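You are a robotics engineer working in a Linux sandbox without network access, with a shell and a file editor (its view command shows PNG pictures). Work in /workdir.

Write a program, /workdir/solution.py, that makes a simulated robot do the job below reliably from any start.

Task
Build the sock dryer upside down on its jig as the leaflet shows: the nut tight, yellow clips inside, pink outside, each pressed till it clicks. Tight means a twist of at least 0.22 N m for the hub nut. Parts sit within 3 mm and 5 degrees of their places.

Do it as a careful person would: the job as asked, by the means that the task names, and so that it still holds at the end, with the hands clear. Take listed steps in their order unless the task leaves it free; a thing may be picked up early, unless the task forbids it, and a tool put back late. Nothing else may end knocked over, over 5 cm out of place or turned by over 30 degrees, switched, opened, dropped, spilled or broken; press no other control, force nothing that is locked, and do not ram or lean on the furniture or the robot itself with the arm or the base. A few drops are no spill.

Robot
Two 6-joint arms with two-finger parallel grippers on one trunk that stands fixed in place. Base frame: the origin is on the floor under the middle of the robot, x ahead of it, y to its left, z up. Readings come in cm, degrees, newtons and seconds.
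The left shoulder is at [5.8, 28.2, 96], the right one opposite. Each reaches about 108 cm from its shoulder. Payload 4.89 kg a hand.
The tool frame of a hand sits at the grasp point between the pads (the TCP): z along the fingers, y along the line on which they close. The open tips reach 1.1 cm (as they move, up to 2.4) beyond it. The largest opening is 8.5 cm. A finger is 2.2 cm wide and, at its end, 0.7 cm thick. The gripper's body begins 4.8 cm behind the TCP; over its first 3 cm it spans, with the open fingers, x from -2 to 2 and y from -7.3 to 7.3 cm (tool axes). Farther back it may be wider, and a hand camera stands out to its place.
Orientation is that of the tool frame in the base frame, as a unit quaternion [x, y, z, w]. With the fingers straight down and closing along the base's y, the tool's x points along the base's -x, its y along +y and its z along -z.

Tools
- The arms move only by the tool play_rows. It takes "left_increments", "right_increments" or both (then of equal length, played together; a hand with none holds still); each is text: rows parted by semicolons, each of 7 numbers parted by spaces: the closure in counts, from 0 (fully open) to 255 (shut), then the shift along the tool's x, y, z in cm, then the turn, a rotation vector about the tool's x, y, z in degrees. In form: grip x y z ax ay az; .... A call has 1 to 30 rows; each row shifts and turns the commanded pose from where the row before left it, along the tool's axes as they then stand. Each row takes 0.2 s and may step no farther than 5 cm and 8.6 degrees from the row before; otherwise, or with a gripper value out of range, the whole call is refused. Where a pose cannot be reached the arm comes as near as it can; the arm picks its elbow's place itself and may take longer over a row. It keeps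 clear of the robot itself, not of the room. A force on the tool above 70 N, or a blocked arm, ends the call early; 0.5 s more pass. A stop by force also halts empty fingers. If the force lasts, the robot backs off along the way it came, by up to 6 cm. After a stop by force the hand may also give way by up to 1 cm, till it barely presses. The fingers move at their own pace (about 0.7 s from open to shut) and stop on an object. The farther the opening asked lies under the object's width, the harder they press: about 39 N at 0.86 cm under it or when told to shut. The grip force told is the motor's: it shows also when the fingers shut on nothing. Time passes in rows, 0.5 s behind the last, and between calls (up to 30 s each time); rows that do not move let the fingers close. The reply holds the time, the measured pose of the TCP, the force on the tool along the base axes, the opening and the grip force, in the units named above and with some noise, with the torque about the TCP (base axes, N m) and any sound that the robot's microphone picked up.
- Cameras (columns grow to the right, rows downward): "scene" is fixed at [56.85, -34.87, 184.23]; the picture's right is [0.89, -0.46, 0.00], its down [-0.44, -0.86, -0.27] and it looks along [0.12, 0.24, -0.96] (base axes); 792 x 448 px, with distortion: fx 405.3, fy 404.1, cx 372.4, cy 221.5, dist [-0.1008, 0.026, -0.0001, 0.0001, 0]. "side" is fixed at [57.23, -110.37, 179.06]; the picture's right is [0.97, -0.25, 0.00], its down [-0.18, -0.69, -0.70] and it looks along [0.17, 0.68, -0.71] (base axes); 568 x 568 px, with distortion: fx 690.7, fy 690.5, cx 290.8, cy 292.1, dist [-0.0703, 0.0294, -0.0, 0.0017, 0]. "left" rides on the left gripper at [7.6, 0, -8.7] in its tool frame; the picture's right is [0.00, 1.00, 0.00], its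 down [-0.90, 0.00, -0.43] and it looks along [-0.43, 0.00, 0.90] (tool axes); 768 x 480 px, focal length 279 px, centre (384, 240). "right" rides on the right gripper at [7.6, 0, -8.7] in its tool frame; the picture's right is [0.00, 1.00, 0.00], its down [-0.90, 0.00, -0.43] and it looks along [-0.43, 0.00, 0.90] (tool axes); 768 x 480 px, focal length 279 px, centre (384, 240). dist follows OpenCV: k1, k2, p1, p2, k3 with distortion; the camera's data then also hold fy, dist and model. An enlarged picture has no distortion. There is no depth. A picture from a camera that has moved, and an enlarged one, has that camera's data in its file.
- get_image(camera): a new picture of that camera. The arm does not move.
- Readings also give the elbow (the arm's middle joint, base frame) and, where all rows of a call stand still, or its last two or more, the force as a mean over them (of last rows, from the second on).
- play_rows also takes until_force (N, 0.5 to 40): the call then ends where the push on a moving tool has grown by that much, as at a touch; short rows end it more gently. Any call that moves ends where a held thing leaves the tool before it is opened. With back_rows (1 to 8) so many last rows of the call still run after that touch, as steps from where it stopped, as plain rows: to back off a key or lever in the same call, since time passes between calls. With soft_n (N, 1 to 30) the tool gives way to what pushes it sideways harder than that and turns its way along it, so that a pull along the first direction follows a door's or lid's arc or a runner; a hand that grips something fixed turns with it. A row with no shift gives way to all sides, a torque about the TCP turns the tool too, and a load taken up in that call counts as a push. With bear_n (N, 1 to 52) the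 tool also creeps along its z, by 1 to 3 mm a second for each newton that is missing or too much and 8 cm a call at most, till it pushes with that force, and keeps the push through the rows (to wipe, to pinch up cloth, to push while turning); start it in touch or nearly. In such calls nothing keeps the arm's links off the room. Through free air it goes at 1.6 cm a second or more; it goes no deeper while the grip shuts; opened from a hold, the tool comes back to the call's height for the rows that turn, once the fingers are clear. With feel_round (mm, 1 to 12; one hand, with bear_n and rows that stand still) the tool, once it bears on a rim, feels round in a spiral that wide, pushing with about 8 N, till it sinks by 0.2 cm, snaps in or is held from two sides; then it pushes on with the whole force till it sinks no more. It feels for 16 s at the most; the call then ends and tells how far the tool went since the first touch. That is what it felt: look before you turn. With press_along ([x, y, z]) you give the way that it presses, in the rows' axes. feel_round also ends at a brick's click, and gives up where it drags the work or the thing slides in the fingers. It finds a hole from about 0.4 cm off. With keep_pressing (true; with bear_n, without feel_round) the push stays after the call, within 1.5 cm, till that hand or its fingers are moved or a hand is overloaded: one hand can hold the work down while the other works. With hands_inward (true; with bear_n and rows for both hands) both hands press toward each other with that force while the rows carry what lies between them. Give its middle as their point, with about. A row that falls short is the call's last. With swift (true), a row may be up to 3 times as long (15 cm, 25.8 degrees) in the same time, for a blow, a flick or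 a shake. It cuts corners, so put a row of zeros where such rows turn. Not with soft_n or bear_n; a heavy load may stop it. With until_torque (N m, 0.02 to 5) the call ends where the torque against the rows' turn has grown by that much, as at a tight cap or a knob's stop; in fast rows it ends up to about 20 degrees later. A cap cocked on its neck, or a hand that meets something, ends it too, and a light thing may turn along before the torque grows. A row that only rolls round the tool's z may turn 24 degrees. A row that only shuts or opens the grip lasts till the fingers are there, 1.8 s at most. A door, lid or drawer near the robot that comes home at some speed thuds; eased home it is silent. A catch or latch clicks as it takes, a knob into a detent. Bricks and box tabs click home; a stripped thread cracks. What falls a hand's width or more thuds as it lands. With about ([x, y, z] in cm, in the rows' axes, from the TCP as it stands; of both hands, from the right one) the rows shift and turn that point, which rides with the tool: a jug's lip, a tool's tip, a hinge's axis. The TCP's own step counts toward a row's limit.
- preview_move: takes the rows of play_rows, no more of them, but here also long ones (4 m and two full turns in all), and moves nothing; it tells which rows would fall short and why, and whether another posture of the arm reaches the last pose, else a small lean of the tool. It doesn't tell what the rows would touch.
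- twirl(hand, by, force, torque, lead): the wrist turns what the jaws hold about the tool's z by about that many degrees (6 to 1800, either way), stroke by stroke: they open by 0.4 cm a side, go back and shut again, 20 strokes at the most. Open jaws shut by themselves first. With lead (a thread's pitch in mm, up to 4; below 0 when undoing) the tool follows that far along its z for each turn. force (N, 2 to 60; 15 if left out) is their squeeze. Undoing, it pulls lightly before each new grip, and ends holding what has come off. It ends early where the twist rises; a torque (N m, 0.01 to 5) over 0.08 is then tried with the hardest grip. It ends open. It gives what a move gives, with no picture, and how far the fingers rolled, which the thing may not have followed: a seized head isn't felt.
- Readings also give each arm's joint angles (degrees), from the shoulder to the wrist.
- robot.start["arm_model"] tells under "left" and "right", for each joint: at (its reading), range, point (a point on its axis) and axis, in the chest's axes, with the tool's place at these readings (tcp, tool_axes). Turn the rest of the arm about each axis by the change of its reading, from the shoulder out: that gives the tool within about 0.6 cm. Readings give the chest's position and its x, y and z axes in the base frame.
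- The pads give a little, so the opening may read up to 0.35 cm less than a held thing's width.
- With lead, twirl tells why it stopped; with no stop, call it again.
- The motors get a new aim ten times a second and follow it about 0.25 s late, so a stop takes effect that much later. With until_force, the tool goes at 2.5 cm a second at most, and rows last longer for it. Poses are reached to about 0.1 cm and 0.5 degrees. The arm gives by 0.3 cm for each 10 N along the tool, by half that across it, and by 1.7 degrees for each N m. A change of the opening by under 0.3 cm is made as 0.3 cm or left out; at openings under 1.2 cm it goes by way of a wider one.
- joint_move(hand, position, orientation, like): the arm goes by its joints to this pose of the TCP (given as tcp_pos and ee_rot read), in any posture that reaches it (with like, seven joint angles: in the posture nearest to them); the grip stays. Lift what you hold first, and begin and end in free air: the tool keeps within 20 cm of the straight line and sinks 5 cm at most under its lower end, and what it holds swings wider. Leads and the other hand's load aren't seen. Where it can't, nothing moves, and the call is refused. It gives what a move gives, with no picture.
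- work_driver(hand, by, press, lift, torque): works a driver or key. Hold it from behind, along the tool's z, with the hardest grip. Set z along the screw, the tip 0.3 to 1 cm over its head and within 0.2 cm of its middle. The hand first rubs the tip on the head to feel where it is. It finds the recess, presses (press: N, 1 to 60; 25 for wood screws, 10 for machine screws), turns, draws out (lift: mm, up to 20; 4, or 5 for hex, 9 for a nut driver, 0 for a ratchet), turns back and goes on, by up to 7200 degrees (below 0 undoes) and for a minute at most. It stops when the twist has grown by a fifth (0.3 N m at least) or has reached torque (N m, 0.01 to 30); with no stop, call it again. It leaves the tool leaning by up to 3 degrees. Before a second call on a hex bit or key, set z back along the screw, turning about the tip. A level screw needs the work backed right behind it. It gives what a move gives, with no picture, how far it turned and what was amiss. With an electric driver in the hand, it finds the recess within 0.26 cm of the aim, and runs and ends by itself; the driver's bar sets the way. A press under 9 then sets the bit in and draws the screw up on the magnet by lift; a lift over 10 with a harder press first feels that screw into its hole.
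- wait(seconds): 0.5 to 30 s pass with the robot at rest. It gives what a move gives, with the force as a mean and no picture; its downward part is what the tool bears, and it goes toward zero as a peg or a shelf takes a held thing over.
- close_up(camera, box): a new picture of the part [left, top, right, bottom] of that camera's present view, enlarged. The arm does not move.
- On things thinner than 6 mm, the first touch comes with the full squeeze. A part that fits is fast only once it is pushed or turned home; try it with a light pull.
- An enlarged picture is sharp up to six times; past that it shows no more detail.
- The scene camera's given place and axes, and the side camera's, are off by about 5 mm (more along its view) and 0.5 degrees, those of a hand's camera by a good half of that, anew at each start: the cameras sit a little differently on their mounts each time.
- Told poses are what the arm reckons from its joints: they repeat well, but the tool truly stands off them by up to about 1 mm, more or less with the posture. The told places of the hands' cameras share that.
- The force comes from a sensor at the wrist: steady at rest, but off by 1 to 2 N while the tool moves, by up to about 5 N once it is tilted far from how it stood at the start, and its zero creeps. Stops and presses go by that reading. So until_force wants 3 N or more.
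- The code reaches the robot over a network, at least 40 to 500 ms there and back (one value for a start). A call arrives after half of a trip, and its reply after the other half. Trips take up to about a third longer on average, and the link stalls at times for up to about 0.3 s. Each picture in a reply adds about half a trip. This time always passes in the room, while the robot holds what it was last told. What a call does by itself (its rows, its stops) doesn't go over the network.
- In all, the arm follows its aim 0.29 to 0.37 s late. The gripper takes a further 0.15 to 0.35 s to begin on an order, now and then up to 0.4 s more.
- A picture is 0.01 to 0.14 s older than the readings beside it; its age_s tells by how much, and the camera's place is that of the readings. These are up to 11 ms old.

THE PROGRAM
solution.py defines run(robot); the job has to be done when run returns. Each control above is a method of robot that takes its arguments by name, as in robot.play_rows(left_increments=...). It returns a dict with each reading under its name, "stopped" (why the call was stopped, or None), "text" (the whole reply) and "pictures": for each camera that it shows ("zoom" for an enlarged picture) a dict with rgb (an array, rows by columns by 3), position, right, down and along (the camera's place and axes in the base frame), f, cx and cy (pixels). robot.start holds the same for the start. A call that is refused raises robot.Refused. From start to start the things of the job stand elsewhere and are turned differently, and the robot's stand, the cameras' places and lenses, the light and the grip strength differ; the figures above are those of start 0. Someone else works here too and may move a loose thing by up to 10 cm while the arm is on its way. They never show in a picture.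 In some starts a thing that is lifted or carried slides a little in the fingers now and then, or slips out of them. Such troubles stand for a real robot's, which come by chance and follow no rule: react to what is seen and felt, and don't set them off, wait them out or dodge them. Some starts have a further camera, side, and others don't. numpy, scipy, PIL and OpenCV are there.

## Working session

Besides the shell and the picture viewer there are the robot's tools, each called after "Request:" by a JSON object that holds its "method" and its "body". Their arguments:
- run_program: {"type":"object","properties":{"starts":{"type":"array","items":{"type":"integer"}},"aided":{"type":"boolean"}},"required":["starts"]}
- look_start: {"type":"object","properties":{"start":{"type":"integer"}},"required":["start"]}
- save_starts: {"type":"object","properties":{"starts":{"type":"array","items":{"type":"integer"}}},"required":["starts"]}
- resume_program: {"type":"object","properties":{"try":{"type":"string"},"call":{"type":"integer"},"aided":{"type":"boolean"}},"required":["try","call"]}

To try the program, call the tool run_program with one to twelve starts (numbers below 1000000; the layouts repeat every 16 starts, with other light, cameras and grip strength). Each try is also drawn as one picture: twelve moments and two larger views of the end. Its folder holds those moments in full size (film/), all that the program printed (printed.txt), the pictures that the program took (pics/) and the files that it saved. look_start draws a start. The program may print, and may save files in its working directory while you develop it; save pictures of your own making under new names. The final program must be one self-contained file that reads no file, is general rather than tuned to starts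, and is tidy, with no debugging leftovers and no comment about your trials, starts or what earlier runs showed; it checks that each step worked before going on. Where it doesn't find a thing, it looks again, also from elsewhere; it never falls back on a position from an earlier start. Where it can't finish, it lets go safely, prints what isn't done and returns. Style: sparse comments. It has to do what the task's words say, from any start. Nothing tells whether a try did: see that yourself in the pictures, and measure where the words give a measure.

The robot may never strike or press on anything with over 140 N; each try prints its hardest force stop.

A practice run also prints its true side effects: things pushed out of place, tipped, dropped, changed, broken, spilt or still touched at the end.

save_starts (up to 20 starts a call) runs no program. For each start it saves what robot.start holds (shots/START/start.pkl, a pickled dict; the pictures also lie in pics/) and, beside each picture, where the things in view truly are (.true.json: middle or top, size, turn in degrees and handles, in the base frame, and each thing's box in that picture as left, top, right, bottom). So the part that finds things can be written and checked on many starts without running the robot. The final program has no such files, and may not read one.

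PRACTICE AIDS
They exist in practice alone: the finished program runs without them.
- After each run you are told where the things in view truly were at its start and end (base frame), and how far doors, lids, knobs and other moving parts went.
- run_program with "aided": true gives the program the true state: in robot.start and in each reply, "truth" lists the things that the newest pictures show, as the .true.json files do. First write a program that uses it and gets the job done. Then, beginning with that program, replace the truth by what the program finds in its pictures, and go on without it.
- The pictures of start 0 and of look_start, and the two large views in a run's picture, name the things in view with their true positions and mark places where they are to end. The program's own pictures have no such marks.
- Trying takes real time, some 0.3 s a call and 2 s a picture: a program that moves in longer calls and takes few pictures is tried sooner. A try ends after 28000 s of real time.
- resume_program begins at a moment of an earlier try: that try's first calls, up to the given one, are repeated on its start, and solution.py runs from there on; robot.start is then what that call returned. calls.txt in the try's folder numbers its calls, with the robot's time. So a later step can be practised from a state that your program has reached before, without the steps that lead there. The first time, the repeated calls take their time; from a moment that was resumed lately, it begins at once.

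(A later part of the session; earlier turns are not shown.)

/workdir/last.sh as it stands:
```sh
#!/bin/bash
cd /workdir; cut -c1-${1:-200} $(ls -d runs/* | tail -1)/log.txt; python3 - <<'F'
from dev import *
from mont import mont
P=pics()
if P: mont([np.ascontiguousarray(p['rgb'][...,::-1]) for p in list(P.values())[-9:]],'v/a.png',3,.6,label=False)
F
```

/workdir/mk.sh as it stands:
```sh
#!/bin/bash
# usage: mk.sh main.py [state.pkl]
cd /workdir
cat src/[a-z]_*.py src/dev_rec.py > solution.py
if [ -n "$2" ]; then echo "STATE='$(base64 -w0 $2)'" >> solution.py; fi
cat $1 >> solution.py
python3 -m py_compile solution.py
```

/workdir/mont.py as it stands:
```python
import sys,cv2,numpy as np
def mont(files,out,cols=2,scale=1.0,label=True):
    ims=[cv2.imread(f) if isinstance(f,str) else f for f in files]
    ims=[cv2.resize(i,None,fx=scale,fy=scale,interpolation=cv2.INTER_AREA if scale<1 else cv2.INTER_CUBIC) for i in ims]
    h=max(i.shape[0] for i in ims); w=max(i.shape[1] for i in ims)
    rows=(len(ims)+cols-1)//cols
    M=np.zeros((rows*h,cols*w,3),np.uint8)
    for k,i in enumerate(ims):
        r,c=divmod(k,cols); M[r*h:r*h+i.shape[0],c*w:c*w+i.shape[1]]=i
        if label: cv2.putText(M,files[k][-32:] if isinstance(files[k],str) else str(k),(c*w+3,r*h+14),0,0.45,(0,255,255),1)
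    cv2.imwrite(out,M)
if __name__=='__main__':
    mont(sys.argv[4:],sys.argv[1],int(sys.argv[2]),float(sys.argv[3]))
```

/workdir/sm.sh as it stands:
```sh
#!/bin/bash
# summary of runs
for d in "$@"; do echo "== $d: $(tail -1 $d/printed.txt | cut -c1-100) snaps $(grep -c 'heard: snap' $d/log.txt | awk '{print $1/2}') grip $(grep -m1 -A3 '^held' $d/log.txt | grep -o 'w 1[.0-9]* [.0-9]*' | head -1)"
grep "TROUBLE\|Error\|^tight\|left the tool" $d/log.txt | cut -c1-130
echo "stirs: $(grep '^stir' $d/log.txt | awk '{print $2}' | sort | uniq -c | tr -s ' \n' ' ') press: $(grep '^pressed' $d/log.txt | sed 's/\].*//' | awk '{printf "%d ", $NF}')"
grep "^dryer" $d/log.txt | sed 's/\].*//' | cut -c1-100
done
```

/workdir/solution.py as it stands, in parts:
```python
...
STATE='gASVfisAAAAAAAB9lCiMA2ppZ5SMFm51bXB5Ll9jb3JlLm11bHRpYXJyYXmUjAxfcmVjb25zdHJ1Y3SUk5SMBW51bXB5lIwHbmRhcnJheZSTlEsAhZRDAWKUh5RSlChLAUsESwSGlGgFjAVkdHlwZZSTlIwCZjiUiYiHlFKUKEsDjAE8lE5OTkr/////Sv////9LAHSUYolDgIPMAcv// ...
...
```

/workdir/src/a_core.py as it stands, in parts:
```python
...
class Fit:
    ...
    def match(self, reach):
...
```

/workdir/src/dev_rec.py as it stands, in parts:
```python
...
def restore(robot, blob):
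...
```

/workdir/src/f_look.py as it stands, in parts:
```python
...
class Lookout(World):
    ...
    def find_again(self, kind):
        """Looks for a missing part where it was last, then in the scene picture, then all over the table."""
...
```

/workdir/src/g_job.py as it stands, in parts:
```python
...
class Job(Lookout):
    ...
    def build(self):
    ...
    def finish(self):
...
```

```bash
cd /workdir; ./last.sh 230 | head -70
```

```text
   #1 get_image scene
   #2 play_ r t 93.6 [71.84, -42.46, 88.99] F [-0.2, -0.8, 0.5] M [0.11, -0.04, 0.0] w 2.4 0.0  
   #3 get_image right
spots arm [ 68.458 -42.443  74.   ] [array([ 67.755, -42.623,  75.5  ])]
   #4 play_ r t 97.8 [68.24, -43.55, 90.51] F [0.8, -1.0, 0.0] M [0.15, 0.12, -0.01] w 2.4 0.0  
   #5 close_up right
   #6 play_ r t 101.7 [66.83, -42.69, 90.58] F [0.1, -0.7, 0.8] M [0.1, 0.0, 0.0] w 2.4 0.1  
   #7 close_up right
   #8 play_ r t 105.5 [68.25, -41.7, 90.44] F [0.2, -0.3, 0.0] M [0.04, 0.01, -0.01] w 2.4 0.0  
   #9 close_up right
inspect arm [ 67.755 -42.623  75.5  ] (array([[ -0.185,  -0.003,  -0.983,  69.605],
       [  0.983,  -0.001,  -0.185, -48.944],
       [ -0.   ,  -1.   ,   0.003,  74.737]]), 0.9292168674698795, 664, 'T:est-true [-0.09 -0.09  0.04] yaw -0.3 tilt 89.8/90')
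plan arm 3.224 right (array([ 4.   , -1.859,  0.6  ]), array([-1.,  0.,  0.]), array([ 0.,  1., -0.]), array([63.88 ,  0.525, 80.57 ]), 'meeting')
   #10 play_ r t 114.6 [68.34, -45.19, 83.26] F [0.6, -0.6, 0.4] M [0.09, 0.09, 0.0] w 2.4 0.0  
   #11 play_ r t 115.7 [68.31, -45.16, 79.54] F [-0.3, -0.8, 1.1] M [0.13, -0.04, 0.0] w 2.4 0.0  
   #12 close_up right
measure arm [ 0.007  0.075  0.009 -0.002 -0.002  0.029] 0.984 182 T:est-true [-0.08 -0.01  0.05] yaw -0.3 tilt 89.8/90
   #13 play_ r t 116.8 [68.46, -45.16, 79.16] F [0.1, -1.2, 0.8] M [0.17, 0.02, 0.01] w 2.4 0.2  
   #14 play_ r t 118.5 [68.24, -44.98, 76.61] F [-0.1, -0.9, 0.4] M [0.13, -0.02, 0.01] w 2.4 0.1 {'until_force': 5} 
   #15 close_up right
measure arm [ 0.009 -0.026  0.004 -0.003 -0.001 -0.01 ] 0.993 136 T:est-true [-0.07 -0.04  0.05] yaw -0.3 tilt 89.8/90
   #16 play_ r t 120.1 [68.23, -45.07, 76.61] F [-0.4, -1.2, 0.6] M [0.21, -0.04, 0.01] w 1.2 46.6  
   #17 play_ r t 121.2 [68.23, -45.09, 78.09] F [-0.2, -0.1, -0.9] M [0.0, -0.03, -0.02] w 1.2 46.7  
   #18 close_up right
held arm [ 0.003  0.026 -0.014 -0.022  0.482 -0.133] 1.0 94 T:est-true [-0.11  0.08  0.  ] yaw 0.5 tilt 89.8/90
   #19 play_ r t 125.8 [67.92, -0.37, 82.16] F [-0.9, -3.3, 2.6] M [0.06, -0.1, -0.1] w 1.2 46.9  
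   #20 close_up right
held arm [ 0.008 -0.003 -0.027  0.076 -0.071  0.12 ] 0.862 94 T:est-true [-0.02 -0.03 -0.04] yaw 0.1 tilt 45.1/45
slid 0.87 108 [ 0.019 -0.014 -0.119] [-0.208  1.345 -0.005] T:est-true [-0.02  0.07 -0.16] yaw 1.1 tilt 45.4/45
   #21 play_ r t 127.3 [68.0, -0.35, 82.42] F [-0.4, -3.2, 2.0] M [0.13, -0.05, -0.05] w 1.2 46.2  
   #22 play_ l t 131.6 [73.89, 8.62, 88.78] F [-1.4, -1.8, 1.1] M [0.37, -0.13, 0.14] w 3.04 0.0  
   #23 play_ l t 132.7 [73.84, 4.03, 84.17] F [-0.9, -1.6, 1.7] M [0.4, -0.08, 0.09] w 3.04 0.1  
   #24 play_ l t 134.4 [73.9, 2.3, 82.45] F [-1.0, -1.9, 1.3] M [0.39, -0.08, 0.09] w 3.04 0.1 {'until_force': 5} 
   #25 play_ l t 135.9 [73.9, 2.3, 82.45] F [-1.2, -2.3, 1.8] M [0.39, -0.15, 0.06] w 1.4 46.6  
   #26 play_ r t 137.4 [67.97, -0.33, 82.41] F [-0.5, -2.4, 2.3] M [0.03, -0.04, -0.05] w 2.36 0.0  
   #27 play_ r t 139.3 [67.83, -6.71, 88.82] F [-0.9, -2.3, 1.8] M [0.06, -0.08, -0.11] w 2.36 0.0  
   #28 play_ r t 143.4 [40.07, -38.17, 103.76] F [0.4, 0.1, 0.3] M [-0.02, 0.06, 0.0] w 2.36 0.0  
   #29 close_up left
held arm [-0.171 -0.008 -0.036  0.315 -0.389  0.089] 0.842 120 T:est-true [ 0.12 -0.05  0.02] yaw -0.1 tilt 44.9/45
slid 0.843 121 [-0.166 -0.006 -0.072] [ 0.464 -0.023  0.088] T:est-true [ 0.13 -0.06  0.01] yaw -0.4 tilt 44.7/45
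   #30 play_ l t 146.9 [64.92, -15.56, 82.45] F [0.3, -0.6, 0.9] M [0.1, 0.06, 0.0] w 0.0 34.2  ['heard: thud', 'stopped in row 13 (left hand): the held thing left the tool; the commanded pose is now the measured one']
Traceback (most recent call last):
  File "solution.py", line 1841, in run
    try: main(robot)
         ~~~~^^^^^^^
  File "solution.py", line 1850, in main
    job.add_arm();checkpoint(job)
    ~~~~~~~~~~~^^
  File "solution.py", line 1520, in add_arm
    return self.hand_over(hand, place)
           ~~~~~~~~~~~~~~^^^^^^^^^^^^^
  File "solution.py", line 1564, in hand_over
    self.put_down(taker, place)
    ~~~~~~~~~~~~~^^^^^^^^^^^^^^
  File "solution.py", line 1480, in put_down
    self.go(hand, raised(place, 2) @ inv(hand.held))
    ~~~~~~~^^^^^^^^^^^^^^^^^^^^^^^^^^^^^^^^^^^^^^^^^
  File "solution.py", line 1106, in go
    self.travel(hand, goal)
    ~~~~~~~~~~~^^^^^^^^^^^^
  File "solution.py", line 1094, in travel
    raise Trouble(f"the {hand.side} hand was stopped on its way")
<run_path>.Trouble: the left hand was stopped on its way
```

```bash
cd /workdir; cat > t3.py <<'F'
def main(robot):
    job=restore(robot,STATE)
    job.hands[1].opening=2.4
    job.find_again('arm')
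    job.build();job.finish()
F
./mk.sh t3.py runs/020_start4/state_51.pkl
```

```text
(no output)
```

Request:
{"method": "resume_program", "body": {"try": "runs/020_start4", "call": 51, "aided": true}}

```text
start 4: the program ran to its end; ended at 1738 s after 812 calls; force stops 0; side effects: none; picture: runs/025_start4/film.png
truly, at the start (base frame, cm): dryer arm middle [70.2, 23.4, 74.7], turned 69.0 degrees; dryer arm middle [64.2, -24.6, 74.7], turned -71.0 degrees; dryer arm middle [93.5, 43.3, 74.7], turned -8.0 degrees; dryer arm middle [83.5, -17.9, 74.7], turned -159.0 degrees; dryer arm middle [73.3, 39.7, 74.7], turned 74.0 degrees; dryer arm middle [68.5, -42.5, 74.7], turned 95.0 degrees; hub nut middle [106.8, 34.5, 75.2], turned -164.0 degrees; yellow sock clip middle [80.0, 38.0, 78.0], turned -90.0 degrees; yellow sock clip middle [80.0, 32.5, 78.0], turned -90.0 degrees; yellow sock clip middle [80.0, 27.0, 78.0], turned -90.0 degrees; yellow sock clip middle [85.6, 38.0, 78.0], turned -90.0 degrees; yellow sock clip middle [85.6, 32.5, 78.0], turned -90.0 degrees; yellow sock clip middle [85.6, 27.0, 78.0], turned -90.0 degrees; pink sock clip middle [80.0, -25.0, 78.0], turned -90.0 degrees; pink sock clip middle [80.0, -30.5, 78.0], turned -90.0 degrees; pink sock clip middle [80.0, -36.0, 78.0], turned -90.0 degrees
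truly, at the end (base frame, cm): dryer arm middle [70.6, -3.4, 76.3], turned -150.0 degrees; dryer arm middle [70.6, 5.3, 76.3], turned 151.0 degrees; dryer arm middle [85.9, -3.4, 76.3], turned -29.0 degrees; dryer arm middle [78.2, 9.8, 76.3], turned 90.0 degrees; dryer arm middle [85.8, 5.4, 76.3], turned 31.0 degrees; dryer arm middle [78.0, -7.8, 76.3], turned -91.0 degrees; hub nut middle [78.2, 1.0, 78.0], turned 123.0 degrees; yellow sock clip middle [70.3, 5.5, 79.4], turned -29.0 degrees; yellow sock clip middle [78.2, 10.1, 79.4], turned -90.0 degrees; yellow sock clip middle [86.2, -3.5, 79.4], turned 150.0 degrees; yellow sock clip middle [70.3, -3.6, 79.4], turned -149.0 degrees; yellow sock clip middle [78.0, -8.1, 79.4], turned -91.0 degrees; yellow sock clip middle [86.1, 5.6, 79.4], turned -151.0 degrees; pink sock clip middle [91.0, -6.3, 79.4], turned 151.0 degrees; pink sock clip middle [77.9, -13.7, 79.4], turned 89.0 degrees; pink sock clip middle [65.5, -6.4, 79.4], turned 30.0 degrees
Trouble: the nut sits askew in the fingers.
Trouble: the left hand was stopped on its way.
Trouble: the left hand was stopped on its way.
Trouble: the yellow clip slipped out.
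Not done: an arm is 1.0 degrees out of line; an arm is 1.2 degrees out of line.
```

```bash
cd /workdir; ./sm.sh runs/025*; grep -A3 "^inspect\|^SLID" runs/025*/log.txt | grep -o "T:.*\|^inspect [a-z]*\|^SLID\|]), [.0-9]*, [0-9]*" | tr '\n' ' ' | cut -c1-2000; grep "^misses" runs/025*/log.txt
```

```text
== runs/025_start4: Not done: an arm is 1.0 degrees out of line; an arm is 1.2 degrees out of line. snaps 12 grip w 1.2 46.9
TROUBLE the nut sits askew in the fingers
tight 0.39
   #545 play_ l t 1295.4 [85.63, 32.36, 88.83] F [0.8, -0.6, 1.8] M [0.04, 0.12, 0.01] w 0.0 38.1  ['stopped in row 4 (left hand):
TROUBLE the left hand was stopped on its way
   #605 play_ l t 1388.5 [85.06, 36.17, 88.85] F [1.3, 0.4, 2.0] M [-0.11, 0.17, 0.01] w 0.0 37.7  ['stopped in row 5 (left hand):
TROUBLE the left hand was stopped on its way
   #635 play_ l t 1448.7 [85.6, 39.75, 80.47] F [-0.5, -0.5, 3.1] M [0.5, -0.05, 0.02] w 0.0 37.6 {'bear_n': 4, 'press_along': [0.
TROUBLE the yellow clip slipped out
stirs:  8 0.07 4 0.13 1 0.2  press: 23 16 21 19 27 22 24 22 28 21 19 20 
dryer [-0.029  0.063 -0.95   2.179  1.897  3.059  2.74   0.015  1.593
dryer [-0.015  0.065 -0.983  2.181  2.004  1.041  2.805  0.022  1.617
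dryer [-0.027  0.069 -1.029  2.214  2.044  1.172  1.278  0.147  1.667
dryer [-0.029  0.067 -1.036  0.073  2.124  1.105  1.28   0.131  1.714
dryer [ 0.035  0.065 -1.065  0.147  0.846  1.141  1.28   0.124  1.73 
dryer [ 0.018  0.063 -1.083  0.183  0.873  1.102  1.298  0.14   0.566
dryer [ 0.004  0.064 -1.089  0.15   0.86   1.074  1.273  0.089  0.561
dryer [ 0.038  0.062 -1.051  0.147  0.787  1.006  1.01   0.08   0.512
dryer [ 0.039  0.06  -1.038  0.195  0.816  1.023  1.     0.13   0.552
dryer [-0.02   0.063 -1.056  0.204  0.839  0.96   1.01   0.152  0.556
dryer [ 0.073  0.009 -0.428  0.159  0.892  1.04   1.051  0.185  0.581
dryer [ 0.073  0.008 -0.662  0.231  0.914  1.056  1.037  0.241  0.585
dryer [ 0.038  0.047 -1.016  0.278  0.877  0.858  1.096  0.427  0.603
dryer [ 0.039  0.061 -1.064  0.171  0.749  0.752  0.939  0.348  0.475
dryer [ 0.045  0.051 -0.982  0.253  0.842  0.791  1.044  0.384  0.567
dryer [ 0.001  0.055 -1.015  0.294  0.799  0.77   0.976  0.343  0.498
dryer [ 0.019  0.055 -0.93   0.369  0.864  0.818  1.044  0.452  0.606
dryer [ 0.05   0.036 -0.827  0.36   0.856  0.748  1.06   0.387  0.586
dryer [ 0.042  0.057 -1.013  0.401  0.837  0.719  1.037  0.413  0.568
dryer [ 0.038  0.061 -1.013  0.32   0.75   0.645  0.947  0.35   0.485
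dryer [ 0.04   0.06  -1.052  0.426  0.84   0.732  1.004  0.487  0.57 
dryer [ 0.04   0.059 -1.008  0.506  0.853  0.746  1.     0.505  0.592
dryer [-0.033  0.052 -1.016  0.469  0.844  0.741  0.962  0.6    0.543
dryer [-0.008  0.059 -1.019  0.467  0.82   0.761  0.919  0.54   0.521
dryer [ 0.039  0.06  -0.906  0.512  0.858  0.808  0.974  0.539  0.582
dryer [-0.057 -0.002 -0.413  0.552  0.829  1.233  0.818 -1.18   1.018
inspect arm ]), 0.9338345864661655, 665 T:est-true [-0.08 -0.09  0.04] yaw -0.3 tilt 89.9/90') SLID inspect nut ]), 0.821969696969697, 264 T:est-true [-0.09  0.03  0.07] yaw 72.4 tilt 0.2/0') inspect yellow ]), 0.8394160583941606, 274 T:est-true [ 0.06 -0.   -0.02] yaw 0.1 tilt 0.2/0') inspect yellow ]), 0.6453089244851259, 437 T:est-true [ 0.09 -0.06  0.12] yaw -0.3 tilt 90.6/91') inspect yellow ]), 0.7279236276849642, 419 T:est-true [ 0.04 -0.11  0.09] yaw 0.5 tilt 96.8/97') 
misses [ 0.299  0.197  0.382  0.284 -0.271  0.142]
misses [ 0.286  0.199 -0.075  0.294 -0.264  0.147]
misses [ 0.29   0.208 -0.056 -0.06  -0.261  0.144]
misses [-0.179  0.224 -0.071 -0.061 -0.268  0.15 ]
misses [-0.204 -0.126 -0.1   -0.035 -0.213  0.176]
misses [-0.194 -0.107 -0.103 -0.042 -0.231 -0.093]
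misses [-0.195 -0.098 -0.105 -0.057 -0.258 -0.101]
misses [-0.204 -0.138 -0.125 -0.086 -0.216 -0.086]
misses [-0.193 -0.129 -0.116 -0.082 -0.201 -0.076]
misses [-0.164 -0.07  -0.108 -0.117 -0.26  -0.107]
misses [-0.104  0.011  0.072  0.147  0.002  0.06 ]
misses [-0.151 -0.045  0.016  0.085 -0.045 -0.   ]
misses [-0.18  -0.11  -0.135 -0.045 -0.131 -0.071]
misses [-0.205 -0.151 -0.183 -0.103 -0.16  -0.099]
misses [-0.176 -0.115 -0.148 -0.048 -0.125 -0.063]
misses [-0.152 -0.089 -0.142 -0.096 -0.186 -0.106]
misses [-0.121 -0.071 -0.119 -0.051 -0.123 -0.051]
misses [-0.129 -0.077 -0.107  0.011 -0.079 -0.029]
misses [-0.146 -0.121 -0.175 -0.063 -0.13  -0.068]
misses [-0.158 -0.136 -0.193 -0.088 -0.147 -0.084]
misses [-0.147 -0.128 -0.184 -0.084 -0.125 -0.076]
misses [-0.119 -0.114 -0.169 -0.074 -0.111 -0.06 ]
misses [-0.099 -0.046 -0.13  -0.114 -0.164 -0.115]
misses [-0.106 -0.076 -0.144 -0.118 -0.153 -0.102]
misses [-0.09  -0.085 -0.129 -0.054 -0.078 -0.036]
misses [ 0.04   0.131  0.193  0.045 -0.421  0.085]
```

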